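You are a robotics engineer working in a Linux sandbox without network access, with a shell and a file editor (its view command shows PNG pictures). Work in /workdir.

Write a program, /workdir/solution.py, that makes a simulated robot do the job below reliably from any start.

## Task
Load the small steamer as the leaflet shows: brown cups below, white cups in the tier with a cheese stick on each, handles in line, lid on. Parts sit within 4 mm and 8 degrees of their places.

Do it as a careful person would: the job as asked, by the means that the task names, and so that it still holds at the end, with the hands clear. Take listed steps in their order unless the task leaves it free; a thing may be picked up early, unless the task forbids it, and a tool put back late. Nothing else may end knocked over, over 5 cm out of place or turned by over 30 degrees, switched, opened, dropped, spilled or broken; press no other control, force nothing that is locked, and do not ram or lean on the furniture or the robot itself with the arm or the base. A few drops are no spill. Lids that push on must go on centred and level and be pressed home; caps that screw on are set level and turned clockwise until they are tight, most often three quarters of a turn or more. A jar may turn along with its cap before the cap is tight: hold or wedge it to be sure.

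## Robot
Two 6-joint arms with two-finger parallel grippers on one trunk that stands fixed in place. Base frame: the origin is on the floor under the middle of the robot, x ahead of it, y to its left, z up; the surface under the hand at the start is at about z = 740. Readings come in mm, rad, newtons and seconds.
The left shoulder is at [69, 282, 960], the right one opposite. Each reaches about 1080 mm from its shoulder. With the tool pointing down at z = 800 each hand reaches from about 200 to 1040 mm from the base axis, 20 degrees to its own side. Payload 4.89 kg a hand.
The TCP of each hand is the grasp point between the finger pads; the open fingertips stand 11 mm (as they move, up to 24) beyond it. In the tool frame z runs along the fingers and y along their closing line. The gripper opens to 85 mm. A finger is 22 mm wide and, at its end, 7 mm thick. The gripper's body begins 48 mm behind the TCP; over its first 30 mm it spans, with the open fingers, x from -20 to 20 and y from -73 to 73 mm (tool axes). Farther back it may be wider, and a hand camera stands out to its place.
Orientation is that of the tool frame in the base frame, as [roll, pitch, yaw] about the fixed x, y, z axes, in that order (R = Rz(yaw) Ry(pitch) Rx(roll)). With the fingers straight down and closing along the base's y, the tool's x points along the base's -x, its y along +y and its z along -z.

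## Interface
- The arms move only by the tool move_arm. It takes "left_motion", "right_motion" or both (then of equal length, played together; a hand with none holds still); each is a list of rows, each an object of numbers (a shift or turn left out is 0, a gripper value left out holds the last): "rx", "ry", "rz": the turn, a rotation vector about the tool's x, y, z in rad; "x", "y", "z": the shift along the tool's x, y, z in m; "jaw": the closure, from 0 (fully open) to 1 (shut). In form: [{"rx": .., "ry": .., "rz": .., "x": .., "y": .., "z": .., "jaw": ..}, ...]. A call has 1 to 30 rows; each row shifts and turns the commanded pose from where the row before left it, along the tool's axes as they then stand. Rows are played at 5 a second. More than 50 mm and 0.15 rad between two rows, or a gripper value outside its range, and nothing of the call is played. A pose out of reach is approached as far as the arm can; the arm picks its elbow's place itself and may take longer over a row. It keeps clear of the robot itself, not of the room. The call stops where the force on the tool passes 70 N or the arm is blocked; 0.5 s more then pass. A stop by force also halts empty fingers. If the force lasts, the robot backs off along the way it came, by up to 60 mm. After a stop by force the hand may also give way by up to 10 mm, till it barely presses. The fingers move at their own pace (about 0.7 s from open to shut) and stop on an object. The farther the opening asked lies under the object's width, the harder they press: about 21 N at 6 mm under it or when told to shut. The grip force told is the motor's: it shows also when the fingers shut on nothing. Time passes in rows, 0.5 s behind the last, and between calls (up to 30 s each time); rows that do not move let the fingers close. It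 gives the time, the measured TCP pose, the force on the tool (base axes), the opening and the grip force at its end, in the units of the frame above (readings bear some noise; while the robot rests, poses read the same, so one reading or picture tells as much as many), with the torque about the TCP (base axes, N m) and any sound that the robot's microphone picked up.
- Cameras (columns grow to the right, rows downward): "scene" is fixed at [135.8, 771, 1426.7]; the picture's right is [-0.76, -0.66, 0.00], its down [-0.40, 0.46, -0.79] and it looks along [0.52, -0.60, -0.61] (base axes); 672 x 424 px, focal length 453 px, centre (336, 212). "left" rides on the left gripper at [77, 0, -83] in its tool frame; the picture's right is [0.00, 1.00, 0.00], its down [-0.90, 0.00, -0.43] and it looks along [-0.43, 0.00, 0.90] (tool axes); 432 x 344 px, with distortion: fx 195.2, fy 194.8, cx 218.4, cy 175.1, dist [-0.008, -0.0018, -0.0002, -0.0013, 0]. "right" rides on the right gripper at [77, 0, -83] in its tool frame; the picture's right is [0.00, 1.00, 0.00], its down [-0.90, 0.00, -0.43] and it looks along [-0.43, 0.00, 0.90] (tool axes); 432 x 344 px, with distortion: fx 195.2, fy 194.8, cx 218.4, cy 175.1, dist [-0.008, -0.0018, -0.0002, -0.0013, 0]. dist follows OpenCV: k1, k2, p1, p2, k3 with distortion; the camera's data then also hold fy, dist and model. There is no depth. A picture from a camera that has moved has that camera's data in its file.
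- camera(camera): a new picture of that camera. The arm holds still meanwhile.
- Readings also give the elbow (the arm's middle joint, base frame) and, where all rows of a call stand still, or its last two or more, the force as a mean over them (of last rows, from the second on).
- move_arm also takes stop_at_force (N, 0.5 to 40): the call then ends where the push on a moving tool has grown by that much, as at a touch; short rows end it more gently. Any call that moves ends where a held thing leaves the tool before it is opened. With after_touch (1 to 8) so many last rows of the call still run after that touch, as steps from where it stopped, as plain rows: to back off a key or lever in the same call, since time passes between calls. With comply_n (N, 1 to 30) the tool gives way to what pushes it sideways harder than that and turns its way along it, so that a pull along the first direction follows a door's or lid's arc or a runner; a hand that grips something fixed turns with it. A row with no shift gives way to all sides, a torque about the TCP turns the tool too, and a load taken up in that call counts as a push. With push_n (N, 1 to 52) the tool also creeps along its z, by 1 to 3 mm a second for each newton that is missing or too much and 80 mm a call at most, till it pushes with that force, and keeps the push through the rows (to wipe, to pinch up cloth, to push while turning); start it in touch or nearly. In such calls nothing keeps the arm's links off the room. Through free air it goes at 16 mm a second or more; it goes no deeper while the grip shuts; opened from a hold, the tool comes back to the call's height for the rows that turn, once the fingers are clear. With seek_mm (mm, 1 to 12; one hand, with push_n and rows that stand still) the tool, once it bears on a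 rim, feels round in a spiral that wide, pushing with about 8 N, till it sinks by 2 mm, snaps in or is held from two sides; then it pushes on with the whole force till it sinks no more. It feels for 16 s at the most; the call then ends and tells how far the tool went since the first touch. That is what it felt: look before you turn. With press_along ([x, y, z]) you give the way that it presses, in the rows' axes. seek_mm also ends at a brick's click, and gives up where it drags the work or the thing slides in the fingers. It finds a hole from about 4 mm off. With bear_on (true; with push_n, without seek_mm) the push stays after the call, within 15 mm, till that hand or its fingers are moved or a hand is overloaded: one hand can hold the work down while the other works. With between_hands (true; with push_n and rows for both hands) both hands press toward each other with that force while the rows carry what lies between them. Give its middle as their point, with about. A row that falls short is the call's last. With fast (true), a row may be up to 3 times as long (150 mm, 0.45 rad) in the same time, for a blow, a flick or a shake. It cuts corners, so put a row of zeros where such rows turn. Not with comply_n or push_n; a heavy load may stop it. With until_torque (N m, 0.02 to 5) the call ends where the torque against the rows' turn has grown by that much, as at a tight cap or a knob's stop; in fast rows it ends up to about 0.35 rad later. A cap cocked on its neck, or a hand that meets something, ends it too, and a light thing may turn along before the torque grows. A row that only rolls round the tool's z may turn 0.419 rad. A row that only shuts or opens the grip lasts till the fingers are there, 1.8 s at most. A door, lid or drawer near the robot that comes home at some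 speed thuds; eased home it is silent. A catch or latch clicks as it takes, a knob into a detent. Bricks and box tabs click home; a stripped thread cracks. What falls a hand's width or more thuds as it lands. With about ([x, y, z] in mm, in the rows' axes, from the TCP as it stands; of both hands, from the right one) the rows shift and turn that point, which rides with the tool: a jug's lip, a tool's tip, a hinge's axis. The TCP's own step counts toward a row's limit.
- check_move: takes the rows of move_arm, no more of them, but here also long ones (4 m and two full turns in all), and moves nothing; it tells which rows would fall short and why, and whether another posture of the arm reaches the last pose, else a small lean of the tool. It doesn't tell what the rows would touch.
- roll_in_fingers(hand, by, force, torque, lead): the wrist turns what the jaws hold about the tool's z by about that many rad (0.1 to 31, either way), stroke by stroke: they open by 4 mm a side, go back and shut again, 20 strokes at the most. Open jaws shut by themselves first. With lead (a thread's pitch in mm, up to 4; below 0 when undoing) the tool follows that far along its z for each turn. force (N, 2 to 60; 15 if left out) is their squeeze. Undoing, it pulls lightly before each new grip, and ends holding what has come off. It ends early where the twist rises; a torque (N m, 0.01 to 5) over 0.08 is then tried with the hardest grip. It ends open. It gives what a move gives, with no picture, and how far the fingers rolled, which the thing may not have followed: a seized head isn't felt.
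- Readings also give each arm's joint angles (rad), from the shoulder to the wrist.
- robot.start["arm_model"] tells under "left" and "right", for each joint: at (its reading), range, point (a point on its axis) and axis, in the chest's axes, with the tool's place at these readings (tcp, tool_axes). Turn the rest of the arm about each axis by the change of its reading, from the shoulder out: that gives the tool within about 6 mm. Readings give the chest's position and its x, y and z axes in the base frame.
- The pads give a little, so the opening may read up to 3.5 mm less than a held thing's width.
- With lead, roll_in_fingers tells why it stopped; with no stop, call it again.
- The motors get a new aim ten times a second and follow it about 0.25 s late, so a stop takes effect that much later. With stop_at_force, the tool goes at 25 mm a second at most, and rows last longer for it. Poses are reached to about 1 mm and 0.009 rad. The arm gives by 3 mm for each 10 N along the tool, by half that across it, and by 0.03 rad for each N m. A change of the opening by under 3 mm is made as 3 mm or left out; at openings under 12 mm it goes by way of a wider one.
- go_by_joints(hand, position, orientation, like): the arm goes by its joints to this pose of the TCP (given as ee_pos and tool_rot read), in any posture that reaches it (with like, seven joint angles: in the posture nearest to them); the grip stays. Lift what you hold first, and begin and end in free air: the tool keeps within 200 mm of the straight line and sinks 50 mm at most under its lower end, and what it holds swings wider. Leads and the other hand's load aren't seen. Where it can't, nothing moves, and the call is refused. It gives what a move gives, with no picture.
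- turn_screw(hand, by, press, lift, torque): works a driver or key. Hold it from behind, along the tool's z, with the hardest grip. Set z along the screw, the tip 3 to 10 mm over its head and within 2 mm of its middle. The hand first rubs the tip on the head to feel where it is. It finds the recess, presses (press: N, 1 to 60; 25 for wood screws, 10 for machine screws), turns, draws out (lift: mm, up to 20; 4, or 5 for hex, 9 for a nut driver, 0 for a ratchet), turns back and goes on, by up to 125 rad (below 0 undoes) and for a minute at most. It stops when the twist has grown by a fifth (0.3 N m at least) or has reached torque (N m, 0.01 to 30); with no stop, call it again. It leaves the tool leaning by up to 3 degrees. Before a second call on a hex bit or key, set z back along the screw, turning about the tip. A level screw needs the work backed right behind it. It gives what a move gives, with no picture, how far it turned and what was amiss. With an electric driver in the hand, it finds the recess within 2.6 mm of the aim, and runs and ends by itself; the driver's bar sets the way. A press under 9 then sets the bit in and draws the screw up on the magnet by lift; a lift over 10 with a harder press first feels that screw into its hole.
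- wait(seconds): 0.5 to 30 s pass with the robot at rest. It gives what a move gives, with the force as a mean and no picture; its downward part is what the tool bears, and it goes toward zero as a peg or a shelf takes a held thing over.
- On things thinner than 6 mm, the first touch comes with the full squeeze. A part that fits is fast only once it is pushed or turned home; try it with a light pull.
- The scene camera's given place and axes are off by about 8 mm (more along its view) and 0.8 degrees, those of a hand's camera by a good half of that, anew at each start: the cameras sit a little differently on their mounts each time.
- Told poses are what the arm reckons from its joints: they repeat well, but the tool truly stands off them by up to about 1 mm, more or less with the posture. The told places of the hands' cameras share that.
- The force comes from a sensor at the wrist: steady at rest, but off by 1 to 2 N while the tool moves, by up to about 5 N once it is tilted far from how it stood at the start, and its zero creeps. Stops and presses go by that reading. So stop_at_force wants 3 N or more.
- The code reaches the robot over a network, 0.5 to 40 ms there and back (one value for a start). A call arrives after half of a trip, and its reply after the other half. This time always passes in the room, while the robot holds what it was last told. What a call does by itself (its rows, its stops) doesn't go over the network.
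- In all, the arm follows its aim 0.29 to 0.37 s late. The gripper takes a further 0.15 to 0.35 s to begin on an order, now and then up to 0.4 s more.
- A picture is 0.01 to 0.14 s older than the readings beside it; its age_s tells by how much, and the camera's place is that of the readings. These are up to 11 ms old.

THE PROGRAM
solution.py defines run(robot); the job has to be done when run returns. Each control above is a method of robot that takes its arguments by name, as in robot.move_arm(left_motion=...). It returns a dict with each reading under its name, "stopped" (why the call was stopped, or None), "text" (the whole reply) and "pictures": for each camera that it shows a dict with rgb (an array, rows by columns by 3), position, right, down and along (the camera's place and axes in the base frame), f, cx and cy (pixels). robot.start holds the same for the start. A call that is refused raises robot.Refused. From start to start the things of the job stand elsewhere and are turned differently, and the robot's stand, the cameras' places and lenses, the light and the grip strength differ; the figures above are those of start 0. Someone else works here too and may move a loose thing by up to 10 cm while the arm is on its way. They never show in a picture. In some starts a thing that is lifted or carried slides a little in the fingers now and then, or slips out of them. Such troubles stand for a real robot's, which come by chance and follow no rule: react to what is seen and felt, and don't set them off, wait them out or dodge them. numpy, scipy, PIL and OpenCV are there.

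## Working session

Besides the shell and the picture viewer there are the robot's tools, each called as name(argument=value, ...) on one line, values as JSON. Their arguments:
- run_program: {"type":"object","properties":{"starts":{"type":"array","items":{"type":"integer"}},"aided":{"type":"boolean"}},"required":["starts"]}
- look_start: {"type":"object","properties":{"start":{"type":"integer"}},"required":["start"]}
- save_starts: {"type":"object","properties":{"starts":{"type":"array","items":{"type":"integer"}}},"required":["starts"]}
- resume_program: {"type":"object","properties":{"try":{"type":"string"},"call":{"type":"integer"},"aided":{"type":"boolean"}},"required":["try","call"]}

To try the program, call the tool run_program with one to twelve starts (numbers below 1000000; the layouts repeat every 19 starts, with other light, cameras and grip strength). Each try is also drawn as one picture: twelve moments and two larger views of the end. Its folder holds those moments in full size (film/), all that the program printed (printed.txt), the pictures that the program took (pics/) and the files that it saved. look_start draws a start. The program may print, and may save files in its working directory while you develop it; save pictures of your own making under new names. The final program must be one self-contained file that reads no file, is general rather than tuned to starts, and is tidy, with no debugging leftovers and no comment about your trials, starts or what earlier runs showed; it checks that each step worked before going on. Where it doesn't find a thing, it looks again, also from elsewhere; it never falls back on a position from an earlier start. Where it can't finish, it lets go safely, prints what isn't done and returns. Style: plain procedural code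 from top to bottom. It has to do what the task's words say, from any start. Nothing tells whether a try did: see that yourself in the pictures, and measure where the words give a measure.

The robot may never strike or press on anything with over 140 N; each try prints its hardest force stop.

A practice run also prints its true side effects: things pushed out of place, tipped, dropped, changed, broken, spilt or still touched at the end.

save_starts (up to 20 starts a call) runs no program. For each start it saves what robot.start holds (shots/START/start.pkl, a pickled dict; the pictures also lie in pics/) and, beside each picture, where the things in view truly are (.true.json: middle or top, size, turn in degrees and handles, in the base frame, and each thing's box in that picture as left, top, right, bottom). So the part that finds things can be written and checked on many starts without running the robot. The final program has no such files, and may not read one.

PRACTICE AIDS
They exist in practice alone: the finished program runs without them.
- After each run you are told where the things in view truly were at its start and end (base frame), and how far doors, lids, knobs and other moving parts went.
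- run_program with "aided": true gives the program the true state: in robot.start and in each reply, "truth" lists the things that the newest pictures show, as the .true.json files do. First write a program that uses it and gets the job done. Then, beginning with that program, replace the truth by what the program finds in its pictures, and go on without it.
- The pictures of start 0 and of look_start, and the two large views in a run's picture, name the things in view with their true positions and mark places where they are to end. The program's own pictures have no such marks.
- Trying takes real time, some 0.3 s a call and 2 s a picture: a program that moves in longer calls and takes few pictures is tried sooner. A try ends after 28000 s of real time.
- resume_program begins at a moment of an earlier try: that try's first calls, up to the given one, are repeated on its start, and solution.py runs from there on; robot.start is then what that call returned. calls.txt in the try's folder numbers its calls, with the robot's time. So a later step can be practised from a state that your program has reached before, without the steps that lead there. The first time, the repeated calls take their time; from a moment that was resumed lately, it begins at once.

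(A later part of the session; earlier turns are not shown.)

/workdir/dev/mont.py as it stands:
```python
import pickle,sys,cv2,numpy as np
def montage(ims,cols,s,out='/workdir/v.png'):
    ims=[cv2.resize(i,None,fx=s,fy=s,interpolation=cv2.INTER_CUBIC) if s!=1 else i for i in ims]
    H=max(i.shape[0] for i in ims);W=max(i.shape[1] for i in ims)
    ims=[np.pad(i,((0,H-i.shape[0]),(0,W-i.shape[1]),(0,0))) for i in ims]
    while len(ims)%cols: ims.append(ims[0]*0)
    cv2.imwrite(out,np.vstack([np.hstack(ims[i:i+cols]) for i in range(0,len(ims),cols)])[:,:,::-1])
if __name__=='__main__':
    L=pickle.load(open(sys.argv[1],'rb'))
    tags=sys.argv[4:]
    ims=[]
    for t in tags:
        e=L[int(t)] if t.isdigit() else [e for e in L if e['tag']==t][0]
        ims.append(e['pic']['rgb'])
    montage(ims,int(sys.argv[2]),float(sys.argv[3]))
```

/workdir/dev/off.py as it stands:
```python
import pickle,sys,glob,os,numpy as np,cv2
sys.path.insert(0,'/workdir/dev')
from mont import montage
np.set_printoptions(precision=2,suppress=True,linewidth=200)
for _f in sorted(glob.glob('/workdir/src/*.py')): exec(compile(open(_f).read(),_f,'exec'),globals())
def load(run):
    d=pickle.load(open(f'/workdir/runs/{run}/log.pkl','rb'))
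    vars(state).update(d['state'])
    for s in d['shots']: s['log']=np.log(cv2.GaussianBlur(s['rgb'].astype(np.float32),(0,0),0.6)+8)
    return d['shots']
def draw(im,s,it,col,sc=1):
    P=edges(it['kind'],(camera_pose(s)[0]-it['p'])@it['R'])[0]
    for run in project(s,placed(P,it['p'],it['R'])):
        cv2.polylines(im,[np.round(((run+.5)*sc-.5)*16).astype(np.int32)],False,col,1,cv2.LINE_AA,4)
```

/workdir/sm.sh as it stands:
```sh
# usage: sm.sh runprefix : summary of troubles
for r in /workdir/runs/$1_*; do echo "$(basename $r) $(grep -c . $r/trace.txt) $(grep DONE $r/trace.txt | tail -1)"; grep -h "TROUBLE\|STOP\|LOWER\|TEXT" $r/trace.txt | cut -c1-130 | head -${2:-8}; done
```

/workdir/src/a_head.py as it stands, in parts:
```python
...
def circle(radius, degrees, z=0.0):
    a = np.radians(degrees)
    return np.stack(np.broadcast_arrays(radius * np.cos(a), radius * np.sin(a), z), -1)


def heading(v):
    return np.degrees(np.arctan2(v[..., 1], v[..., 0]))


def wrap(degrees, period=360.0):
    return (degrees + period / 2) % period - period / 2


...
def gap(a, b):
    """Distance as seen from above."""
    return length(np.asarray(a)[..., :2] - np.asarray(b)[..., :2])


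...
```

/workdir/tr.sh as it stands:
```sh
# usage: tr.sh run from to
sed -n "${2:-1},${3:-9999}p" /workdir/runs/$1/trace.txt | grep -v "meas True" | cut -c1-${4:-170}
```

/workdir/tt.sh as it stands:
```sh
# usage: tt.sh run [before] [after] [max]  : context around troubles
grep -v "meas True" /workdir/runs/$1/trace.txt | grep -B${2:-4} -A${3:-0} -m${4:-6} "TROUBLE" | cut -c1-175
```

run_program(starts=[29,30,31,32,33,34,35,36,37,38], aided=true)

```text
start 29: the program ran to its end; ended at 793 s after 402 calls; force stops 0; side effects: none; picture: runs/029_start29/film.png
truly, at the start (base frame, mm): small steamer pot middle [926.0, 78.0, 814.0], turned -90.0 degrees; small steamer tier middle [929.0, 393.0, 785.0], turned -68.0 degrees; small steamer lid middle [929.0, -227.0, 806.0], turned -90.0 degrees; brown batter cup middle [693.0, 292.0, 767.0], turned 153.0 degrees; white batter cup middle [701.0, -167.0, 767.0], turned -90.0 degrees; cheese stick middle [713.0, 162.0, 757.0], turned 123.0 degrees; brown batter cup middle [701.0, 403.0, 767.0], turned -90.0 degrees; white batter cup middle [701.0, -247.0, 767.0], turned -90.0 degrees; cheese stick middle [771.0, 166.0, 757.0], turned 169.0 degrees; brown batter cup middle [701.0, 483.0, 767.0], turned -90.0 degrees; white batter cup middle [706.0, -351.0, 767.0], turned -33.0 degrees; cheese stick middle [667.0, -16.0, 757.0], turned 69.0 degrees; brown batter cup middle [779.0, 323.0, 767.0], turned -90.0 degrees; white batter cup middle [779.0, -167.0, 767.0], turned -90.0 degrees; cheese stick middle [781.0, 75.0, 757.0], turned 84.0 degrees; brown batter cup middle [779.0, 403.0, 767.0], turned -90.0 degrees
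truly, at the end (base frame, mm): small steamer pot middle [926.0, 78.0, 814.0], turned -90.0 degrees; small steamer tier middle [926.0, 78.0, 900.0], turned -90.0 degrees; small steamer lid middle [927.0, 79.0, 978.0], turned -128.0 degrees; purple puto pack middle [846.0, -635.0, 762.0], turned 3.0 degrees
cpu 73.7

start 30: the program ran to its end; ended at 960 s after 467 calls; force stops 0; side effects: none; picture: runs/029_start30/film.png
truly, at the start (base frame, mm): small steamer pot middle [826.0, -22.0, 814.0], turned -90.0 degrees; small steamer tier middle [829.0, 293.0, 785.0], turned -68.0 degrees; small steamer lid middle [829.0, -327.0, 806.0], turned -90.0 degrees; brown batter cup middle [595.0, 160.0, 767.0], turned -6.0 degrees; white batter cup middle [609.0, -282.0, 767.0], turned 8.0 degrees; cheese stick middle [665.0, 48.0, 757.0], turned -44.0 degrees; brown batter cup middle [566.0, 316.0, 767.0], turned 91.0 degrees; white batter cup middle [616.0, -357.0, 767.0], turned 105.0 degrees; cheese stick middle [594.0, 105.0, 757.0], turned -36.0 degrees; brown batter cup middle [569.0, 403.0, 767.0], turned -153.0 degrees; white batter cup middle [601.0, -450.0, 767.0], turned 123.0 degrees; cheese stick middle [600.0, -183.0, 757.0], turned 162.0 degrees; brown batter cup middle [598.0, 232.0, 767.0], turned 90.0 degrees; white batter cup middle [679.0, -267.0, 767.0], turned -90.0 degrees; cheese stick middle [586.0, -124.0, 757.0], turned 0.0 degrees; brown batter cup middle [679.0, 303.0, 767.0], turned -90.0 degrees
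truly, at the end (base frame, mm): small steamer pot middle [826.0, -22.0, 814.0], turned -90.0 degrees; small steamer tier middle [826.0, -21.0, 900.0], turned -90.0 degrees; small steamer lid middle [827.0, -20.0, 978.0], turned -53.0 degrees; purple puto pack middle [746.0, -735.0, 762.0], turned 3.0 degrees
Trouble: the white cup did not go down into its place.
Trouble: the white cup is not where it was.
Trouble: the stick was not gripped.
cpu 106.7

start 31: the program ran to its end; ended at 760 s after 404 calls; force stops 0; side effects: none; picture: runs/029_start31/film.png
truly, at the start (base frame, mm): small steamer pot middle [822.0, -64.0, 814.0], turned -89.0 degrees; small steamer tier middle [821.0, 251.0, 785.0], turned -67.0 degrees; small steamer lid middle [886.0, -349.0, 806.0], turned -7.0 degrees; brown batter cup middle [594.0, 178.0, 767.0], turned -89.0 degrees; white batter cup middle [591.0, -322.0, 767.0], turned -33.0 degrees; cheese stick middle [593.0, 77.0, 757.0], turned 10.0 degrees; brown batter cup middle [566.0, 257.0, 767.0], turned 82.0 degrees; white batter cup middle [654.0, -238.0, 767.0], turned 41.0 degrees; cheese stick middle [642.0, -16.0, 757.0], turned 173.0 degrees; brown batter cup middle [592.0, 338.0, 767.0], turned -89.0 degrees; white batter cup middle [580.0, -476.0, 767.0], turned -134.0 degrees; cheese stick middle [581.0, -231.0, 757.0], turned 45.0 degrees; brown batter cup middle [672.0, 179.0, 767.0], turned -89.0 degrees; white batter cup middle [678.0, -311.0, 767.0], turned -89.0 degrees; cheese stick middle [590.0, -390.0, 757.0], turned 154.0 degrees; brown batter cup middle [671.0, 259.0, 767.0], turned -89.0 degrees
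truly, at the end (base frame, mm): small steamer pot middle [822.0, -64.0, 814.0], turned -89.0 degrees; small steamer tier middle [822.0, -64.0, 900.0], turned -90.0 degrees; small steamer lid middle [822.0, -63.0, 978.0], turned 1.0 degrees; white batter cup middle [770.0, -94.0, 886.0], turned 36.0 degrees; cheese stick middle [874.0, -34.0, 901.0], turned 31.0 degrees; white batter cup middle [876.0, -93.0, 886.0], turned 41.0 degrees; cheese stick middle [772.0, -33.0, 901.0], turned 150.0 degrees; white batter cup middle [874.0, -32.0, 886.0], turned -74.0 degrees; cheese stick middle [823.0, -123.0, 901.0], turned 91.0 degrees; white batter cup middle [770.0, -34.0, 886.0], turned -134.0 degrees; cheese stick middle [874.0, -92.0, 901.0], turned 150.0 degrees; white batter cup middle [822.0, -4.0, 886.0], turned -58.0 degrees; white batter cup middle [823.0, -123.0, 886.0], turned -67.0 degrees; cheese stick middle [770.0, -94.0, 901.0], turned 31.0 degrees; purple puto pack middle [746.0, -785.0, 762.0], turned 3.0 degrees
cpu 70.3

start 32: the program ran to its end; ended at 891 s after 432 calls; force stops 0; side effects: none; picture: runs/029_start32/film.png
truly, at the start (base frame, mm): small steamer pot middle [869.0, 80.0, 814.0], turned -90.0 degrees; small steamer tier middle [872.0, 395.0, 785.0], turned -68.0 degrees; small steamer lid middle [873.0, -225.0, 806.0], turned -90.0 degrees; brown batter cup middle [644.0, 325.0, 767.0], turned -90.0 degrees; white batter cup middle [623.0, 47.0, 767.0], turned -83.0 degrees; cheese stick middle [720.0, 143.0, 757.0], turned 163.0 degrees; brown batter cup middle [644.0, 405.0, 767.0], turned -90.0 degrees; white batter cup middle [634.0, -249.0, 767.0], turned 33.0 degrees; cheese stick middle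 [685.0, 278.0, 757.0], turned -81.0 degrees; brown batter cup middle [623.0, 488.0, 767.0], turned -115.0 degrees; white batter cup middle [645.0, -325.0, 767.0], turned -90.0 degrees; cheese stick middle [660.0, -88.0, 757.0], turned 118.0 degrees; brown batter cup middle [722.0, 325.0, 767.0], turned -90.0 degrees; white batter cup middle [723.0, -165.0, 767.0], turned -90.0 degrees; cheese stick middle [669.0, -14.0, 757.0], turned 90.0 degrees; brown batter cup middle [722.0, 405.0, 767.0], turned -90.0 degrees
truly, at the end (base frame, mm): small steamer pot middle [869.0, 80.0, 814.0], turned -90.0 degrees; small steamer tier middle [870.0, 80.0, 900.0], turned -89.0 degrees; small steamer lid middle [869.0, 80.0, 978.0], turned -74.0 degrees; white batter cup middle [922.0, 111.0, 886.0], turned -90.0 degrees; cheese stick middle [818.0, 50.0, 901.0], turned -151.0 degrees; white batter cup middle [923.0, 51.0, 886.0], turned 101.0 degrees; cheese stick middle [921.0, 110.0, 901.0], turned -150.0 degrees; white batter cup middle [870.0, 21.0, 886.0], turned -127.0 degrees; cheese stick middle [817.0, 111.0, 901.0], turned 150.0 degrees; brown batter cup middle [921.0, 110.0, 837.0], turned -105.0 degrees; white batter cup middle [869.0, 141.0, 886.0], turned -104.0 degrees; cheese stick middle [870.0, 140.0, 901.0], turned 90.0 degrees; white batter cup middle [817.0, 110.0, 886.0], turned -89.0 degrees; cheese stick middle [870.0, 21.0, 901.0], turned -90.0 degrees; white batter cup middle [818.0, 51.0, 886.0], turned -36.0 degrees; cheese stick middle [924.0, 51.0, 901.0], turned -29.0 degrees
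Trouble: the brown cup is not where it was.
cpu 93.9

start 33: the program ran to its end; ended at 816 s after 417 calls; force stops 0; side effects: none; picture: runs/029_start33/film.png
truly, at the start (base frame, mm): small steamer pot middle [823.0, 56.0, 814.0], turned -88.0 degrees; small steamer tier middle [817.0, 371.0, 785.0], turned -66.0 degrees; small steamer lid middle [835.0, -248.0, 806.0], turned -88.0 degrees; brown batter cup middle [591.0, 295.0, 767.0], turned -88.0 degrees; white batter cup middle [652.0, -40.0, 767.0], turned -160.0 degrees; cheese stick middle [664.0, 103.0, 757.0], turned 50.0 degrees; brown batter cup middle [589.0, 375.0, 767.0], turned -88.0 degrees; white batter cup middle [612.0, -169.0, 767.0], turned 148.0 degrees; cheese stick middle [618.0, 126.0, 757.0], turned -94.0 degrees; brown batter cup middle [587.0, 455.0, 767.0], turned -88.0 degrees; white batter cup middle [584.0, -293.0, 767.0], turned 13.0 degrees; cheese stick middle [583.0, -78.0, 757.0], turned 11.0 degrees; brown batter cup middle [669.0, 297.0, 767.0], turned -88.0 degrees; white batter cup middle [683.0, -193.0, 767.0], turned -88.0 degrees; cheese stick middle [672.0, -141.0, 757.0], turned 133.0 degrees; brown batter cup middle [667.0, 377.0, 767.0], turned -88.0 degrees
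truly, at the end (base frame, mm): small steamer pot middle [823.0, 56.0, 814.0], turned -88.0 degrees; small steamer tier middle [823.0, 58.0, 900.0], turned -89.0 degrees; small steamer lid middle [823.0, 57.0, 978.0], turned -65.0 degrees; white batter cup middle [876.0, 89.0, 886.0], turned -158.0 degrees; cheese stick middle [772.0, 26.0, 901.0], turned 32.0 degrees; white batter cup middle [822.0, 117.0, 886.0], turned 142.0 degrees; cheese stick middle [875.0, 88.0, 901.0], turned -149.0 degrees; brown batter cup middle [877.0, 27.0, 837.0], turned -169.0 degrees; white batter cup middle [875.0, 30.0, 886.0], turned 82.0 degrees; cheese stick middle [771.0, 86.0, 901.0], turned -29.0 degrees; white batter cup middle [824.0, -3.0, 886.0], turned -132.0 degrees; cheese stick middle [826.0, -2.0, 901.0], turned 91.0 degrees; white batter cup middle [771.0, 27.0, 886.0], turned 138.0 degrees; cheese stick middle [875.0, 30.0, 901.0], turned 151.0 degrees; white batter cup middle [771.0, 86.0, 886.0], turned -72.0 degrees; cheese stick middle [822.0, 117.0, 901.0], turned -89.0 degrees
cpu 74.5

start 34: the program ran to its end; ended at 937 s after 462 calls; force stops 0; side effects: none; picture: runs/029_start34/film.png
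truly, at the start (base frame, mm): small steamer pot middle [876.0, 128.0, 814.0], turned -90.0 degrees; small steamer tier middle [879.0, 443.0, 785.0], turned -68.0 degrees; small steamer lid middle [879.0, -177.0, 806.0], turned -90.0 degrees; brown batter cup middle [651.0, 373.0, 767.0], turned -90.0 degrees; white batter cup middle [634.0, -129.0, 767.0], turned 78.0 degrees; cheese stick middle [661.0, 169.0, 757.0], turned 67.0 degrees; brown batter cup middle [651.0, 453.0, 767.0], turned -90.0 degrees; white batter cup middle [651.0, -197.0, 767.0], turned -90.0 degrees; cheese stick middle [664.0, 305.0, 757.0], turned -87.0 degrees; brown batter cup middle [613.0, 557.0, 767.0], turned 127.0 degrees; white batter cup middle [651.0, -277.0, 767.0], turned -90.0 degrees; cheese stick middle [725.0, 38.0, 757.0], turned 129.0 degrees; brown batter cup middle [729.0, 373.0, 767.0], turned -90.0 degrees; white batter cup middle [651.0, 82.0, 767.0], turned -160.0 degrees; cheese stick middle [647.0, -4.0, 757.0], turned 174.0 degrees; brown batter cup middle [729.0, 453.0, 767.0], turned -90.0 degrees
truly, at the end (base frame, mm): small steamer pot middle [876.0, 128.0, 814.0], turned -90.0 degrees; small steamer tier middle [876.0, 127.0, 900.0], turned -90.0 degrees; small steamer lid middle [876.0, 127.0, 978.0], turned -67.0 degrees; brown batter cup middle [929.0, 98.0, 837.0], turned -105.0 degrees; white batter cup middle [928.0, 97.0, 886.0], turned 137.0 degrees; cheese stick middle [877.0, 68.0, 901.0], turned 90.0 degrees; white batter cup middle [874.0, 188.0, 886.0], turned -112.0 degrees; cheese stick middle [928.0, 157.0, 901.0], turned -150.0 degrees; white batter cup middle [877.0, 66.0, 886.0], turned -128.0 degrees; cheese stick middle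 [876.0, 187.0, 901.0], turned 90.0 degrees; white batter cup middle [927.0, 157.0, 886.0], turned -168.0 degrees; cheese stick middle [928.0, 97.0, 901.0], turned 151.0 degrees; white batter cup middle [824.0, 157.0, 886.0], turned 91.0 degrees; cheese stick middle [824.0, 96.0, 901.0], turned -150.0 degrees; white batter cup middle [823.0, 97.0, 886.0], turned -38.0 degrees; cheese stick middle [825.0, 157.0, 901.0], turned 150.0 degrees
Trouble: the brown cup is not where it was.
Trouble: the stick has slipped out.
Trouble: the stick has slipped out.
cpu 87.7

start 35: the program ran to its end; ended at 880 s after 435 calls; force stops 0; side effects: none; picture: runs/029_start35/film.png
truly, at the start (base frame, mm): small steamer pot middle [876.0, 28.0, 814.0], turned -90.0 degrees; small steamer tier middle [879.0, 343.0, 785.0], turned -68.0 degrees; small steamer lid middle [879.0, -277.0, 806.0], turned -90.0 degrees; brown batter cup middle [666.0, 251.0, 767.0], turned -2.0 degrees; white batter cup middle [706.0, -44.0, 767.0], turned 130.0 degrees; cheese stick middle [665.0, 187.0, 757.0], turned -83.0 degrees; brown batter cup middle [651.0, 353.0, 767.0], turned -90.0 degrees; white batter cup middle [615.0, -98.0, 767.0], turned 16.0 degrees; cheese stick middle [732.0, 100.0, 757.0], turned -108.0 degrees; brown batter cup middle [642.0, 442.0, 767.0], turned -85.0 degrees; white batter cup middle [651.0, -377.0, 767.0], turned -90.0 degrees; cheese stick middle [621.0, -167.0, 757.0], turned 155.0 degrees; brown batter cup middle [729.0, 273.0, 767.0], turned -90.0 degrees; white batter cup middle [724.0, -188.0, 767.0], turned 13.0 degrees; cheese stick middle [615.0, 26.0, 757.0], turned 73.0 degrees; brown batter cup middle [729.0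, 353.0, 767.0], turned -90.0 degrees
truly, at the end (base frame, mm): small steamer pot middle [876.0, 28.0, 814.0], turned -90.0 degrees; small steamer tier middle [877.0, 28.0, 900.0], turned -90.0 degrees; small steamer lid middle [876.0, 27.0, 978.0], turned -67.0 degrees; white batter cup middle [928.0, 59.0, 886.0], turned 121.0 degrees; cheese stick middle [879.0, 88.0, 901.0], turned -91.0 degrees; brown batter cup middle [927.0, -1.0, 837.0], turned -150.0 degrees; white batter cup middle [928.0, -2.0, 886.0], turned 83.0 degrees; cheese stick middle [825.0, 59.0, 901.0], turned -30.0 degrees; white batter cup middle [876.0, -31.0, 886.0], turned -120.0 degrees; cheese stick middle [927.0, 58.0, 901.0], turned -151.0 degrees; white batter cup middle [877.0, 88.0, 886.0], turned 6.0 degrees; cheese stick middle [825.0, -2.0, 901.0], turned 29.0 degrees; white batter cup middle [825.0, -2.0, 886.0], turned -56.0 degrees; cheese stick middle [929.0, -2.0, 901.0], turned -30.0 degrees; white batter cup middle [825.0, 58.0, 886.0], turned -67.0 degrees; cheese stick middle [877.0, -31.0, 901.0], turned -90.0 degrees
Trouble: the left hand did not get to [825.  57. 983.]: stopped in row 9 (left hand): the held thing left the tool; the commanded pose is now the measured one.
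cpu 80.5

start 36: the program ran to its end; ended at 851 s after 426 calls; force stops 0; side effects: none; picture: runs/029_start36/film.png
truly, at the start (base frame, mm): small steamer pot middle [876.0, -72.0, 814.0], turned -90.0 degrees; small steamer tier middle [879.0, 243.0, 785.0], turned -68.0 degrees; small steamer lid middle [970.0, -352.0, 806.0], turned 95.0 degrees; brown batter cup middle [651.0, 173.0, 767.0], turned -90.0 degrees; white batter cup middle [718.0, -240.0, 767.0], turned 42.0 degrees; cheese stick middle [673.0, 53.0, 757.0], turned -86.0 degrees; brown batter cup middle [623.0, 265.0, 767.0], turned -21.0 degrees; white batter cup middle [618.0, -401.0, 767.0], turned 55.0 degrees; cheese stick middle [673.0, 3.0, 757.0], turned -96.0 degrees; brown batter cup middle [634.0, 352.0, 767.0], turned -155.0 degrees; white batter cup middle [651.0, -477.0, 767.0], turned -90.0 degrees; cheese stick middle [727.0, -90.0, 757.0], turned 140.0 degrees; brown batter cup middle [671.0, 104.0, 767.0], turned -106.0 degrees; white batter cup middle [616.0, -251.0, 767.0], turned 91.0 degrees; cheese stick middle [632.0, -35.0, 757.0], turned 4.0 degrees; brown batter cup middle [729.0, 253.0, 767.0], turned -90.0 degrees
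truly, at the end (base frame, mm): small steamer pot middle [876.0, -72.0, 814.0], turned -90.0 degrees; small steamer tier middle [877.0, -72.0, 900.0], turned -90.0 degrees; small steamer lid middle [877.0, -73.0, 978.0], turned 117.0 degrees; white batter cup middle [825.0, -42.0, 886.0], turned 103.0 degrees; white batter cup middle [825.0, -102.0, 886.0], turned 131.0 degrees; white batter cup middle [929.0, -42.0, 886.0], turned -30.0 degrees; white batter cup middle [928.0, -102.0, 886.0], turned 84.0 degrees; cheese stick middle [929.0, -42.0, 901.0], turned 30.0 degrees; white batter cup middle [876.0, -11.0, 886.0], turned -75.0 degrees; cheese stick middle [929.0, -102.0, 901.0], turned -30.0 degrees; white batter cup middle [878.0, -132.0, 886.0], turned -74.0 degrees
Trouble: the brown cup is not where it was.
cpu 83.0

start 37: the program ran to its end; ended at 954 s after 463 calls; force stops 0; side effects: none; picture: runs/029_start37/film.png
truly, at the start (base frame, mm): small steamer pot middle [876.0, 78.0, 814.0], turned -90.0 degrees; small steamer tier middle [879.0, 393.0, 785.0], turned -68.0 degrees; small steamer lid middle [879.0, -227.0, 806.0], turned -90.0 degrees; brown batter cup middle [651.0, 323.0, 767.0], turned -90.0 degrees; white batter cup middle [620.0, -193.0, 767.0], turned -177.0 degrees; cheese stick middle [674.0, 245.0, 757.0], turned -15.0 degrees; brown batter cup middle [619.0, 399.0, 767.0], turned -48.0 degrees; white batter cup middle [722.0, -170.0, 767.0], turned -54.0 degrees; cheese stick middle [723.0, 165.0, 757.0], turned -39.0 degrees; brown batter cup middle [619.0, 491.0, 767.0], turned 70.0 degrees; white batter cup middle [712.0, -84.0, 767.0], turned 40.0 degrees; cheese stick middle [625.0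, 4.0, 757.0], turned 133.0 degrees; brown batter cup middle [729.0, 323.0, 767.0], turned -90.0 degrees; white batter cup middle [723.0, 40.0, 767.0], turned -88.0 degrees; cheese stick middle [613.0, 91.0, 757.0], turned 160.0 degrees; brown batter cup middle [729.0, 403.0, 767.0], turned -90.0 degrees
truly, at the end (base frame, mm): small steamer pot middle [876.0, 78.0, 814.0], turned -90.0 degrees; small steamer tier middle [877.0, 79.0, 900.0], turned -90.0 degrees; small steamer lid middle [877.0, 78.0, 978.0], turned -91.0 degrees; purple puto pack middle [796.0, -635.0, 762.0], turned 3.0 degrees; white puto pack middle [796.0, -730.0, 762.0], turned -2.0 degrees
Trouble: the stick was not gripped.
Trouble: the stick has slipped out.
Trouble: the right hand did not get to [ 872.   74. 1069.]: stopped in row 5 (right hand): the held thing left the tool; the commanded pose is now the measured one.
cpu 83.3

start 38: the program ran to its end; ended at 804 s after 407 calls; force stops 0; side effects: none; picture: runs/029_start38/film.png
truly, at the start (base frame, mm): small steamer pot middle [776.0, 78.0, 814.0], turned -90.0 degrees; small steamer tier middle [779.0, 393.0, 785.0], turned -68.0 degrees; small steamer lid middle [779.0, -227.0, 806.0], turned -90.0 degrees; brown batter cup middle [551.0, 323.0, 767.0], turned -90.0 degrees; white batter cup middle [554.0, -128.0, 767.0], turned -50.0 degrees; cheese stick middle [553.0, 200.0, 757.0], turned -11.0 degrees; brown batter cup middle [531.0, 422.0, 767.0], turned -95.0 degrees; white batter cup middle [516.0, -242.0, 767.0], turned 36.0 degrees; cheese stick middle [618.0, 147.0, 757.0], turned -2.0 degrees; brown batter cup middle [515.0, 507.0, 767.0], turned -131.0 degrees; white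 batter cup middle [522.0, -331.0, 767.0], turned -92.0 degrees; cheese stick middle [533.0, 112.0, 757.0], turned -27.0 degrees; brown batter cup middle [629.0, 323.0, 767.0], turned -90.0 degrees; white batter cup middle [627.0, -107.0, 767.0], turned 85.0 degrees; cheese stick middle [515.0, 198.0, 757.0], turned -102.0 degrees; brown batter cup middle [629.0, 403.0, 767.0], turned -90.0 degrees
truly, at the end (base frame, mm): small steamer pot middle [776.0, 78.0, 814.0], turned -90.0 degrees; small steamer tier middle [777.0, 78.0, 900.0], turned -90.0 degrees; small steamer lid middle [777.0, 78.0, 978.0], turned -75.0 degrees; white batter cup middle [829.0, 47.0, 886.0], turned -96.0 degrees; cheese stick middle [725.0, 106.0, 901.0], turned -30.0 degrees; white batter cup middle [778.0, 137.0, 886.0], turned 21.0 degrees; cheese stick middle [725.0, 48.0, 901.0], turned 30.0 degrees; white batter cup middle [777.0, 17.0, 886.0], turned -122.0 degrees; cheese stick middle [779.0, 137.0, 901.0], turned -90.0 degrees; white batter cup middle [830.0, 108.0, 886.0], turned 92.0 degrees; cheese stick middle [829.0, 107.0, 901.0], turned -150.0 degrees; white batter cup middle [725.0, 108.0, 886.0], turned 45.0 degrees; cheese stick middle [777.0, 18.0, 901.0], turned -90.0 degrees; white batter cup middle [724.0, 48.0, 886.0], turned -38.0 degrees; cheese stick middle [828.0, 48.0, 901.0], turned 150.0 degrees; purple puto pack middle [696.0, -635.0, 762.0], turned 3.0 degrees
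cpu 74.1
```

```bash
cd /workdir; sh sm.sh 029 12
```

```text
029_start29 198 [400 s82 784] DONE lid
[ 57 s19 144]   LOWER 2 calls; over enough 0.4 step 1.0
[249 s54 505]   LOWER 1 calls; over enough 0.1 step 45.0
029_start30 233 [465 s97 952] DONE lid
[268 s57 543]   STOP row 2 (right hand): the force on the tool ch [878.4, -52.6, 939.4] [-0.7, -0.4, 1.2] 48.1
[269 s57 547]   STOP row 1 (right hand): the force on the tool ch [878.4, -52.5, 939.4] [-0.3, 0.1, 1.3] 48.1
[269 s57 548]   LOWER 2 calls; over enough 17.6 step 45.0
[270 s57 549] TROUBLE the white cup did not go down into its place
[280 s59 565] TROUBLE the white cup is not where it was
[360 s77 746]   STOP row 1 (right hand): the held thing left the  [585.9, -124.7, 779.3] [0.0, -0.5, -0.1] 14.4
[364 s78 753] TROUBLE the stick was not gripped
[413 s87 854]   STOP row 1 (right hand): the held thing left the  [688.9, -126.6, 780.4] [0.4, -0.1, -0.7] 12.9
029_start31 196 [402 s82 750] DONE lid
029_start32 212 [430 s90 884] DONE lid
[ 72 s24 184]   STOP row 2 (left hand): the force on the tool cha [619.7, 487.9, 794.3] [0.3, -1.2, 0.9] 67.3
[ 73 s24 188]   STOP row 1 (left hand): the force on the tool cha [619.7, 487.6, 794.4] [0.4, -1.4, 0.3] 67.3
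[ 73 s24 189]   LOWER 2 calls; over enough 4.0 step 45.0
[ 75 s25 191] TROUBLE the brown cup is not where it was
029_start33 203 [415 s83 808] DONE lid
[ 58 s19 144]   LOWER 2 calls; over enough 0.7 step 1.0
[ 76 s22 177]   LOWER 2 calls; over enough 0.4 step 1.0
[ 94 s25 207]   LOWER 2 calls; over enough 0.6 step 1.0
[112 s28 238]   LOWER 2 calls; over enough 1.3 step 1.0
[190 s42 393]   LOWER 2 calls; over enough 0.7 step 1.0
029_start34 235 [460 s94 931] DONE lid
[ 51 s18 132]   STOP row 2 (left hand): the force on the tool cha [611.9, 556.0, 796.6] [0.9, 0.0, 1.9] 67.6
[ 52 s18 136]   STOP row 1 (left hand): the force on the tool cha [611.6, 555.6, 796.3] [0.6, 0.1, 0.9] 67.2
[ 52 s18 137]   LOWER 2 calls; over enough 5.5 step 45.0
[ 54 s19 138] TROUBLE the brown cup is not where it was
[ 79 s24 206]   LOWER 2 calls; over enough 0.2 step 1.0
[325 s68 680]   STOP row 1 (right hand): the held thing left the  [646.4, -14.1, 779.4] [-0.8, -1.6, -0.6] 12.8
[344 s71 716]   STOP row 4 (left hand): the held thing left the t [661.4, 170.2, 839.3] [0.3, -0.3, -0.9] 21.6
[345 s71 718] TROUBLE the stick has slipped out
[359 s74 750]   STOP row 2 (left hand): the held thing left the t [632.2, 233.6, 805.6] [-0.2, -0.4, -0.1] 11.5
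[360 s74 752] TROUBLE the stick has slipped out
029_start35 208 [433 s89 873] DONE lid
[238 s51 506]   LOWER 2 calls; over enough 0.1 step 1.0
[361 s72 735]   STOP row 9 (left hand): the held thing left the t [775.0, 50.2, 980.0] [-0.9, 0.5, 0.1] 11.7
[361 s72 738] TROUBLE the left hand did not get to [825.  57. 983.]: stopped in row 9 (left hand): the held thing left the tool; t
029_start36 212 [424 s87 845] DONE lid
[ 52 s19 141] TROUBLE the brown cup is not where it was
[204 s47 450]   LOWER 2 calls; over enough -0.0 step 1.0
[419 s86 840]   LOWER 2 calls; over enough 0.2 step 1.0
029_start37 233 [461 s95 946] DONE lid
[125 s31 268]   LOWER 2 calls; over enough 0.2 step 1.0
[290 s62 592] TROUBLE the stick was not gripped
[341 s71 698]   STOP row 2 (left hand): the held thing left the t [638.0, -58.0, 816.1] [-1.3, -0.9, 0.3] 11.5
[342 s71 700] TROUBLE the stick has slipped out
[411 s84 840]   LOWER 1 calls; over enough 0.3 step 45.0
[435 s89 885]   STOP row 5 (right hand): the held thing left the  [878.8, -234.2, 1058.9] [-0.7, 2.1, 0.8] 20.0
[435 s89 886] TROUBLE the right hand did not get to [ 872.   74. 1069.]: stopped in row 5 (right hand): the held thing left the to
029_start38 198 [405 s82 795] DONE lid
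[ 57 s19 150]   LOWER 2 calls; over enough 0.2 step 1.0
[220 s48 466]   LOWER 2 calls; over enough 0.1 step 1.0
```

```bash
cd /workdir; cat > ok.py <<'E'
exec(open('/workdir/dev/off.py').read())
import re
for run in sorted(glob.glob(f'/workdir/runs/{sys.argv[1]}_*')):
    d=pickle.load(open(run+'/log.pkl','rb')); S=d['shots']
    last={}
    for s in S:
        for t in s['truth'] or []:
            k=[w for w in ('pot','tier','lid','brown','white','stick') if w in t['name'].split() and 'pack' not in t['name']]
            if not k: continue
            k=k[0]; c=np.array(t['centre'])
            if k in('pot','tier','lid'): last[k]=t
            elif 'pot' in last and gap(c,last['pot']['centre'])<100:
                last[k,int(np.round((heading(c-np.array(last['pot']['centre']))-last['pot']['yaw'])/60))%6]=t
    pot,tier,lid=(last[k] for k in('pot','tier','lid'))
    out=[f"tier {gap(tier['centre'],pot['centre']):.1f} z{tier['centre'][2]:.0f} yaw{wrap(tier['yaw']-pot['yaw'],180):+.1f} t{tier['tilt']}",f"lid {gap(lid['centre'],tier['centre']):.1f} z{lid['centre'][2]:.0f} t{lid['tilt']}"]
    for k,base in(('brown',pot),('white',tier),('stick',tier)):
        e=[];y=[];z=[];ti=[]
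        for n in range(6):
            t=last.get((k,n))
            if not t: continue
            a=base['yaw']+60*np.round((heading(np.array(t['centre'])-np.array(base['centre']))-base['yaw'])/60)
            e.append(gap(np.array(t['centre']),np.array(base['centre'])+circle(60,a))); z.append(t['centre'][2]); ti.append(t['tilt'])
            y.append(abs(wrap(t['yaw']-a,180)))
        out.append(f"{k} n{len(e)} {max(e,default=0):.1f} z{min(z,default=0):.0f}-{max(z,default=0):.0f} t{max(ti,default=0)}"+(f" yaw{max(y,default=0):.1f}" if k=='stick' else ''))
    print(run.split('/')[-1],' | '.join(out))
E
python3 ok.py 029; sh tt.sh 029_start37 3 12 3 | tail -32; sh tt.sh 029_start30 8 12 1
```

```text
029_start29 tier 0.0 z900 yaw+0.0 t0 | lid 1.4 z978 t0 | brown n5 1.4 z837-837 t0 | white n4 2.3 z886-886 t0 | stick n4 1.4 z901-901 t0 yaw0.0
029_start30 tier 1.0 z900 yaw+0.0 t0 | lid 1.4 z978 t0 | brown n5 1.0 z837-837 t0 | white n5 1.4 z886-969 t1 | stick n4 1.4 z901-901 t0 yaw0.0
029_start31 tier 0.0 z900 yaw-1.0 t0 | lid 1.0 z978 t0 | brown n5 1.4 z837-837 t0 | white n4 2.3 z886-886 t0 | stick n4 2.2 z901-901 t0 yaw1.0
029_start32 tier 1.0 z900 yaw+1.0 t0 | lid 1.0 z978 t0 | brown n5 2.0 z837-837 t0 | white n4 1.4 z886-886 t0 | stick n4 2.0 z901-901 t0 yaw2.0
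029_start33 tier 2.0 z900 yaw-1.0 t0 | lid 1.0 z978 t0 | brown n5 2.1 z837-837 t0 | white n4 1.6 z886-886 t0 | stick n4 2.0 z901-901 t0 yaw1.0
029_start34 tier 1.0 z900 yaw+0.0 t0 | lid 0.0 z978 t0 | brown n5 1.4 z837-837 t0 | white n4 2.2 z886-886 t0 | stick n4 1.4 z901-901 t0 yaw1.0
029_start35 tier 1.0 z900 yaw+0.0 t0 | lid 1.4 z978 t0 | brown n5 1.4 z837-837 t0 | white n4 1.4 z886-886 t0 | stick n4 2.0 z901-901 t0 yaw1.0
029_start36 tier 1.0 z900 yaw+0.0 t0 | lid 1.0 z978 t0 | brown n5 1.4 z837-837 t0 | white n5 1.4 z886-886 t0 | stick n5 1.0 z901-901 t0 yaw1.0
029_start37 tier 1.4 z900 yaw+0.0 t0 | lid 1.0 z978 t0 | brown n5 1.4 z837-837 t0 | white n4 1.4 z886-886 t0 | stick n4 2.3 z901-901 t0 yaw1.0
029_start38 tier 1.0 z900 yaw+0.0 t0 | lid 0.0 z978 t0 | brown n5 2.2 z837-837 t0 | white n4 1.4 z886-886 t0 | stick n4 2.2 z901-901 t0 yaw0.0
[337 s71 691]   item [ 0.2 -0.5  0. ] stick [638.3 -57.5 752. ] [0.87, 1.0] err[ 13.3 -61.5   0.5] yaw-24 tilt 0/0 
[340 s71 698]   jaw 11.8 -> 12.9 31.2 N z 779.8 F [-0.7, -0.5, 0.8]
[341 s71 698]   STOP row 2 (left hand): the held thing left the t [638.0, -58.0, 816.1] [-1.3, -0.9, 0.3] 11.5
[342 s71 700] TROUBLE the stick has slipped out
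[342 s71 700] RECOVER
[346 s72 709]   insp lid [ 878.9 -227.1  752. ] 0 err[-0.1 -0.1  0.5] tilt 0/0 
[349 s73 720]   insp tier [877.   77.2 871. ] 0 err[-0.  -1.8  0.4] yaw-0 tilt 0/0 GOAL d[1.7 2.  0. ] yaw+0.8
[352 s74 731]   + NEW stick [639.5 -56.4 752. ] [0.81, 1.0] err[ 14.5 -60.4   0.5] yaw-25 tilt 0/0
[352 s74 731] PICK left stick [625.1   2.9 752. ] handicap 0.02 tilt 10 w 13.0
[356 s75 742]   item [-0.4 -0.1  0. ] stick [624.7   2.8 752. ] [0.81, 1.0] err[-0.3 -1.2  0.5] yaw-1 tilt 0/0 
[359 s75 747]   jaw 11.8 -> 12.9 5.0 N z 780.1 F [-0.8, -0.6, 0.9]
[363 s76 753]   load [-0.  0. -0.] [0. 0. 0.] stick [877.2 136.7 954.9] [0.57, 0.59] err[ 0.2 -1.3  0.4] yaw-0 tilt 0/0
[367 s76 760]   jaw 19.0 -> 18.9 0.1 N z 923.8 F [-0.4, -0.2, 1.3]
[370 s77 763]   item [-0.1 -0.2 -0.2] stick [876.6 136.7 895.3] [0.9, 1.0] err[-0.4 -1.3 -0.2] yaw+1 tilt 0/0 GOAL d[ 0.1 -0.1  0. ] yaw+0.7
[370 s77 763] PICK right stick [638.2 -57.8 752. ] handicap 0.06 tilt 20 w 13.0
[374 s78 773]   item [0.9 1.4 0. ] stick [639.1 -56.4 752. ] [0.88, 1.0] err[ -83.9 -221.4    0.5] yaw-30 tilt 0/0 
--
[430 s89 877]   item [ 0.3 -0.9  0. ] lid [ 879.2 -228.1  752. ] 0 err[ 0.2 -1.1  0.5] tilt 0/0 
[433 s89 884]   jaw 20.0 -> 33.7 39.1 N z 863.3 F [-0.9, 2.2, 1.2]
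[435 s89 885]   STOP row 5 (right hand): the held thing left the  [878.8, -234.2, 1058.9] [-0.7, 2.1, 0.8] 20.0
[435 s89 886] TROUBLE the right hand did not get to [ 872.   74. 1069.]: stopped in row 5 (right hand): the held thing left the tool; the commanded pose is now the measured on
[435 s89 886] RECOVER
[438 s90 897]   insp tier [876.9  76.9 870.7] 0 err[-0.1 -2.1  0.1] yaw-0 tilt 0/0 GOAL d[1.7 2.  0. ] yaw+0.8
[443 s92 912]   insp tier [877.7  78.2 870.4] 0 err[ 0.7 -0.8 -0.2] yaw+0 tilt 0/0 GOAL d[1.7 2.  0. ] yaw+0.8
[443 s92 912] PICK right lid [ 881.9 -226.   752. ] handicap 0.2 tilt 45 w 33.0
[445 s93 915]   item [ 0.4 -0.9  0. ] lid [ 882.3 -227.   752. ] 0 err[ 0.3 -1.   0.5] tilt 0/0 
[448 s93 920]   jaw 20.0 -> 33.7 39.1 N z 860.9 F [-1.2, 1.1, 2.5]
[452 s94 925]   load [ 0.  0. -0.] [ 0. -0. -0.] lid [877.2  77.5 957.8] [0.46, 0.52] err[ 0.4 -0.5 -0.7] tilt 0/0
[456 s94 933]   jaw 53.0 -> 53.3 0.0 N z 1033.3 F [-1.6, 1.5, 1.4]
[461 s95 946]   insp lid [877.7  75.6 923.3] 0 err[ 0.1 -1.  -0.3] tilt 2/0 GOAL d[-0.  -2.6  0.4] yaw-0.0
[461 s95 946] DONE lid
[461 s95 946]       lid [877.7  75.6 923.3] 0 err[ 0.1 -1.  -0.3] tilt 2/0 GOAL d[-0.  -2.6  0.4] yaw-0.0
[256 s55 522]   item [ 0.3  1.2 -0.7] white cup [774.5 -50.  869.4] [0.6, 0.94] err[-0.5  0.  -1.6] tilt 0/0 GOAL d[0.  1.3 0. ] yaw-0.0
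[256 s55 522] PICK right white cup [ 609.  -281.7  752. ] handicap 0.36 tilt 20 w 48.6
[259 s56 527]   item [ 0.1 -0.1  0. ] white cup [ 609.1 -281.8  752. ] [0.54, 0.69] err[ 0.1  0.2 -0. ] tilt 0/0 
[262 s56 536]   jaw 41.1 -> 48.1 37.7 N z 795.5 F [-0.4, -0.4, 0.0]
[266 s57 542]   load [ 0. -0. -0.] [ 0. -0. -0.] white cup [879.4 -51.7 955.1] [0.63, 0.64] err[ 0.5 -0.7  1.1] tilt 0/1
[268 s57 543]   STOP row 2 (right hand): the force on the tool ch [878.4, -52.6, 939.4] [-0.7, -0.4, 1.2] 48.1
[269 s57 547]   STOP row 1 (right hand): the force on the tool ch [878.4, -52.5, 939.4] [-0.3, 0.1, 1.3] 48.1
[269 s57 548]   LOWER 2 calls; over enough 17.6 step 45.0
[270 s57 549] TROUBLE the white cup did not go down into its place
[270 s57 549] RECOVER
[273 s58 553]   load [ 0. -0.  0.] [-0.  0. -0.] white cup [653.2 175.  837.5] [0.61, 0.63] err[0.1 0.  0.5] tilt 0/0
[277 s58 562]   jaw 54.6 -> 55.1 0.1 N z 795.7 F [-0.2, -0.8, -0.1]
[280 s59 565]   - GONE white cup [653.2 174.5 752. ] [0.54, 0.69] err[ 1.2 -0.5 -0. ] tilt 0/0
[280 s59 565] TROUBLE the white cup is not where it was
[280 s59 565] RECOVER
[283 s60 570]   insp lid [ 829.  -327.4  752. ] 0 err[-0.  -0.4  0.5] tilt 0/0 
[286 s61 582]   + NEW white cup [876.  -51.  870.9] [0.56, 1.0] err[50.  31.  -0.1] tilt 0/0
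[286 s61 582]   insp tier [825.7 -21.3 870.9] 0 err[-0.3 -0.3  0.3] yaw-1 tilt 0/0 GOAL d[0.2 0.6 0.1] yaw-0.1
[298 s66 624]   + NEW white cup [652.5 174.1 752. ] [0.52, 0.62] err[ 0.5 -0.9 -0. ] tilt 0/0
[298 s66 624] PICK left white cup [652.5 174.1 752. ] handicap 0.3 tilt 5 w 48.6
[301 s67 630]   item [-0.4  0.7  0. ] white cup [652.1 174.8 752. ] [0.58, 0.87] err[ 0.1 -0.2 -0. ] tilt 0/0 
```

```bash
cd /workdir; for r in runs/022_* runs/029_*; do echo "$(basename $r): $(grep -E 'jaw 1[01]\.[0-9] ->' $r/trace.txt | sed -E 's/.*jaw ([0-9.]+) -> ([0-9.]+) ([0-9.]+) N.*/\1>\2:\3/' | tr '\n' ' ')"; done; sh tr.sh 029_start30 85 130 | grep -v "^$" | cut -c1-150
```

```text
022_start19: 11.7>12.7:5.5 11.7>13.3:4.3 11.7>12.7:4.1 11.7>12.7:3.4 11.7>12.7:3.5 11.7>12.7:3.7 
022_start20: 11.4>12.8:4.1 11.4>12.8:5.8 11.4>12.8:5.8 11.4>13.2:5.5 11.4>12.8:5.8 11.4>12.8:5.3 
022_start21: 11.8>13.1:4.1 11.8>13.1:3.9 11.8>13.1:4.2 11.8>12.8:3.0 11.8>12.8:3.7 
022_start22: 11.7>12.8:3.3 11.7>12.8:3.8 11.7>13.2:4.2 11.7>12.8:21.1 11.7>12.8:3.0 
022_start23: 11.7>12.9:4.2 11.7>12.9:3.1 11.7>12.9:3.3 11.7>12.9:3.7 11.7>12.9:2.9 11.7>12.9:2.9 
022_start24: 11.1>13.3:3.1 11.1>13.3:4.6 11.1>12.9:3.4 11.1>12.9:4.5 11.1>12.9:3.4 11.1>12.9:3.2 
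022_start25: 11.1>13.2:3.2 11.1>11.2:0.0 11.1>13.2:4.4 11.1>13.2:3.8 11.1>12.9:4.4 11.1>13.2:4.2 11.1>12.9:2.8 
022_start26: 11.8>12.8:3.6 11.8>12.8:4.1 11.8>12.8:3.4 11.8>12.8:3.7 11.8>12.8:4.3 11.8>12.8:3.7 
022_start27: 11.3>13.2:4.7 11.3>12.8:3.2 11.3>12.8:5.8 11.3>12.8:4.6 11.3>13.2:3.9 11.3>12.8:4.3 
022_start28: 11.8>12.8:4.0 11.8>12.8:4.5 11.8>12.8:4.0 11.8>13.2:3.8 11.8>12.8:3.3 
029_start29: 11.2>12.8:6.7 11.2>12.8:4.6 11.2>12.8:4.2 11.2>12.8:4.6 11.2>12.8:4.2 
029_start30: 11.8>12.9:6.2 11.8>12.9:4.9 11.8>20.4:0.1 11.8>12.9:6.9 11.8>13.3:4.3 11.8>12.9:3.3 11.8>13.3:4.8 
029_start31: 11.8>12.8:13.6 11.8>12.8:3.2 11.8>12.8:4.5 11.8>12.8:4.1 11.8>12.8:3.4 11.8>12.8:2.9 
029_start32: 11.6>12.7:4.0 11.6>13.3:3.7 11.6>12.7:3.6 11.6>12.7:3.6 11.6>12.7:3.7 
029_start33: 11.8>12.9:3.0 11.8>12.9:4.6 11.8>12.9:4.7 11.8>12.9:3.6 11.8>13.3:4.1 11.8>13.3:3.7 
029_start34: 11.8>12.8:4.9 11.8>12.8:2.9 11.8>12.8:2.6 11.8>12.8:36.4 11.8>12.8:3.7 11.8>12.8:3.7 11.8>12.8:4.0 11.8>13.2:3.7 
029_start35: 11.8>12.9:4.5 11.8>12.9:3.3 11.8>12.9:4.2 11.8>12.9:4.6 11.8>12.9:3.7 11.8>12.9:3.1 11.8>12.9:3.5 
029_start36: 11.6>12.7:4.1 11.6>12.7:4.0 11.6>13.3:4.0 11.6>12.7:3.1 11.6>12.7:3.3 11.6>12.7:2.8 
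029_start37: 11.8>14.1:0.2 11.8>12.9:2.9 11.8>12.9:3.5 11.8>12.9:31.2 11.8>12.9:5.0 11.8>12.9:4.6 11.8>12.9:3.9 11.8>13.3:3.9 
029_start38: 11.5>12.8:4.0 11.5>13.3:4.2 11.5>12.8:4.0 11.5>12.8:3.0 11.5>12.8:3.2 11.5>13.3:2.7 
[203 s46 416]   item [-0.3 -0.1 -0. ] white cup [877.6   8.4 870.4] [0.63, 0.99] err[-0.4 -0.6 -0.6] tilt 0/0 GOAL d[-0.4 -0.   0. ] yaw-0.0
[203 s46 416] PICK right white cup [ 616.5 -356.7  752. ] handicap 0.0 tilt 0 w 48.6
[206 s47 422]   item [-0.9 -0.4  0. ] white cup [ 615.6 -357.   752. ] [0.66, 1.0] err[-0.4 -0.  -0. ] tilt 0/0 
[209 s47 430]   jaw 41.1 -> 49.2 37.7 N z 790.0 F [0.0, -0.7, 2.8]
[213 s48 436]   load [-0. -0. -0.] [0. 0. 0.] white cup [825.  -79.8 953.7] [0.65, 0.7] err[ 0.   0.3 -0.3] tilt 0/0
[217 s48 445]   jaw 54.6 -> 54.8 0.0 N z 909.0 F [0.5, -0.3, 0.2]
[220 s49 447]   + NEW stick [583.9 -42.5 752. ] [0.64, 0.59] err[-2.1 81.5  0.5] yaw-14 tilt 0/0
[220 s49 447]   item [-0.3 -0.5  0.2] white cup [825.9 -82.1 870.3] [0.7, 0.99] err[-0.1 -0.1 -0.7] tilt 0/0 GOAL d[-0.1 -0.6  0. ] yaw-0.0
[220 s49 447] PICK left white cup [566.1 -40.1 752. ] handicap 0.0 tilt 0 w 48.6
[224 s50 459]   - GONE stick [583.9 -42.5 752. ] [0.64, 0.59] err[-2.1 81.5  0.5] yaw-14 tilt 0/0
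[224 s50 459]   item [-0.5 -0.1  0. ] white cup [565.6 -40.1 752. ] [0.64, 0.84] err[-43.4 241.9  -0. ] tilt 0/0 
[227 s50 469]   jaw 41.1 -> 49.2 37.7 N z 789.6 F [-0.5, 0.5, 0.6]
[231 s51 475]   load [-0.  0.  0.] [0. 0. 0.] white cup [826.2  40.4 955.1] [0.65, 0.69] err[-51.7  31.4  84.1] tilt 0/0
[235 s51 484]   jaw 54.6 -> 55.1 0.1 N z 908.5 F [-0.1, 0.5, 0.7]
[238 s52 486]   item [ 0.9 -0.9 -0.2] white cup [827.1  37.7 870.9] [0.61, 0.99] err[-50.9  28.7  -0.1] tilt 0/0 GOAL d[ 0.7 -0.6  0. ] yaw-0.0
[238 s52 486] PICK right white cup [ 679.4 -267.   752. ] handicap 0.0 tilt 0 w 48.6
[242 s53 496]   item [-0.6  0.1  0. ] white cup [ 678.9 -266.9  752. ] [0.61, 1.0] err[-0.1  0.1 -0. ] tilt 0/0 
[245 s53 505]   jaw 41.1 -> 49.2 38.4 N z 789.9 F [0.4, 0.1, 0.3]
[249 s54 510]   load [-0. -0.  0.] [0. 0. 0.] white cup [773.4 -50.8 955.2] [0.63, 0.7] err[-0.5 -0.7  0.2] tilt 0/0
[253 s54 519]   jaw 54.6 -> 54.8 0.0 N z 908.9 F [0.3, 0.0, 0.1]
[256 s55 522]   - GONE white cup [877.5 -50.8 869.4] [0.46, 1.0] err[ -0.5 -59.8  -1.6] tilt 0/0
[256 s55 522]   item [ 0.3  1.2 -0.7] white cup [774.5 -50.  869.4] [0.6, 0.94] err[-0.5  0.  -1.6] tilt 0/0 GOAL d[0.  1.3 0. ] yaw-0.0
[256 s55 522] PICK right white cup [ 609.  -281.7  752. ] handicap 0.36 tilt 20 w 48.6
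[259 s56 527]   item [ 0.1 -0.1  0. ] white cup [ 609.1 -281.8  752. ] [0.54, 0.69] err[ 0.1  0.2 -0. ] tilt 0/0 
[262 s56 536]   jaw 41.1 -> 48.1 37.7 N z 795.5 F [-0.4, -0.4, 0.0]
[266 s57 542]   load [ 0. -0. -0.] [ 0. -0. -0.] white cup [879.4 -51.7 955.1] [0.63, 0.64] err[ 0.5 -0.7  1.1] tilt 0/1
[268 s57 543]   STOP row 2 (right hand): the force on the tool ch [878.4, -52.6, 939.4] [-0.7, -0.4, 1.2] 48.1
[269 s57 547]   STOP row 1 (right hand): the force on the tool ch [878.4, -52.5, 939.4] [-0.3, 0.1, 1.3] 48.1
[269 s57 548]   LOWER 2 calls; over enough 17.6 step 45.0
[270 s57 549] TROUBLE the white cup did not go down into its place
[270 s57 549] RECOVER
[273 s58 553]   load [ 0. -0.  0.] [-0.  0. -0.] white cup [653.2 175.  837.5] [0.61, 0.63] err[0.1 0.  0.5] tilt 0/0
[277 s58 562]   jaw 54.6 -> 55.1 0.1 N z 795.7 F [-0.2, -0.8, -0.1]
[280 s59 565]   - GONE white cup [653.2 174.5 752. ] [0.54, 0.69] err[ 1.2 -0.5 -0. ] tilt 0/0
[280 s59 565] TROUBLE the white cup is not where it was
[280 s59 565] RECOVER
[283 s60 570]   insp lid [ 829.  -327.4  752. ] 0 err[-0.  -0.4  0.5] tilt 0/0 
```

```bash
cd /workdir; cat t29.py; rm -f v.png; K="white cup" python3 t29.py 029_start30 55:878,-52,900 59:653,174,782
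```

```text
# crops round a world point or the held load: run shot[:x,y] ...
exec(open('/workdir/dev/off.py').read())
S=load(sys.argv[1]); ims=[]
for a in sys.argv[2:]:
    i,*xy=a.replace(':',',').split(','); s=S[int(i)]; state.mount=s['mount']
    state.things=s['things']
    pt=np.array([*map(float,xy[:2]),float(xy[2]) if len(xy)>2 else 757]) if xy else s['p']+s['R']@s['held'][1]['p']
    c=project(s,pt[None])[0].astype(int); h=int(os.environ.get('H',50)); sc=int(300/2/h*1.0+.5)
    crop=lambda im,k: cv2.copyMakeBorder(im,h*k,h*k,h*k,h*k,0)[c[1]*k:(c[1]+2*h)*k,c[0]*k:(c[0]+2*h)*k]
    im=cv2.resize(s['rgb'],None,fx=sc,fy=sc,interpolation=cv2.INTER_CUBIC)
    ims.append(crop(im,sc).copy()); cv2.putText(ims[-1],i,(4,18),0,0.6,(255,255,0),2)
    lk=likeness(s,os.environ.get('K','stick'))
    ims.append(crop(cv2.cvtColor(cv2.resize((lk*255).astype(np.uint8),None,fx=sc,fy=sc),cv2.COLOR_GRAY2RGB),sc).copy())
montage(ims,6,1)
```

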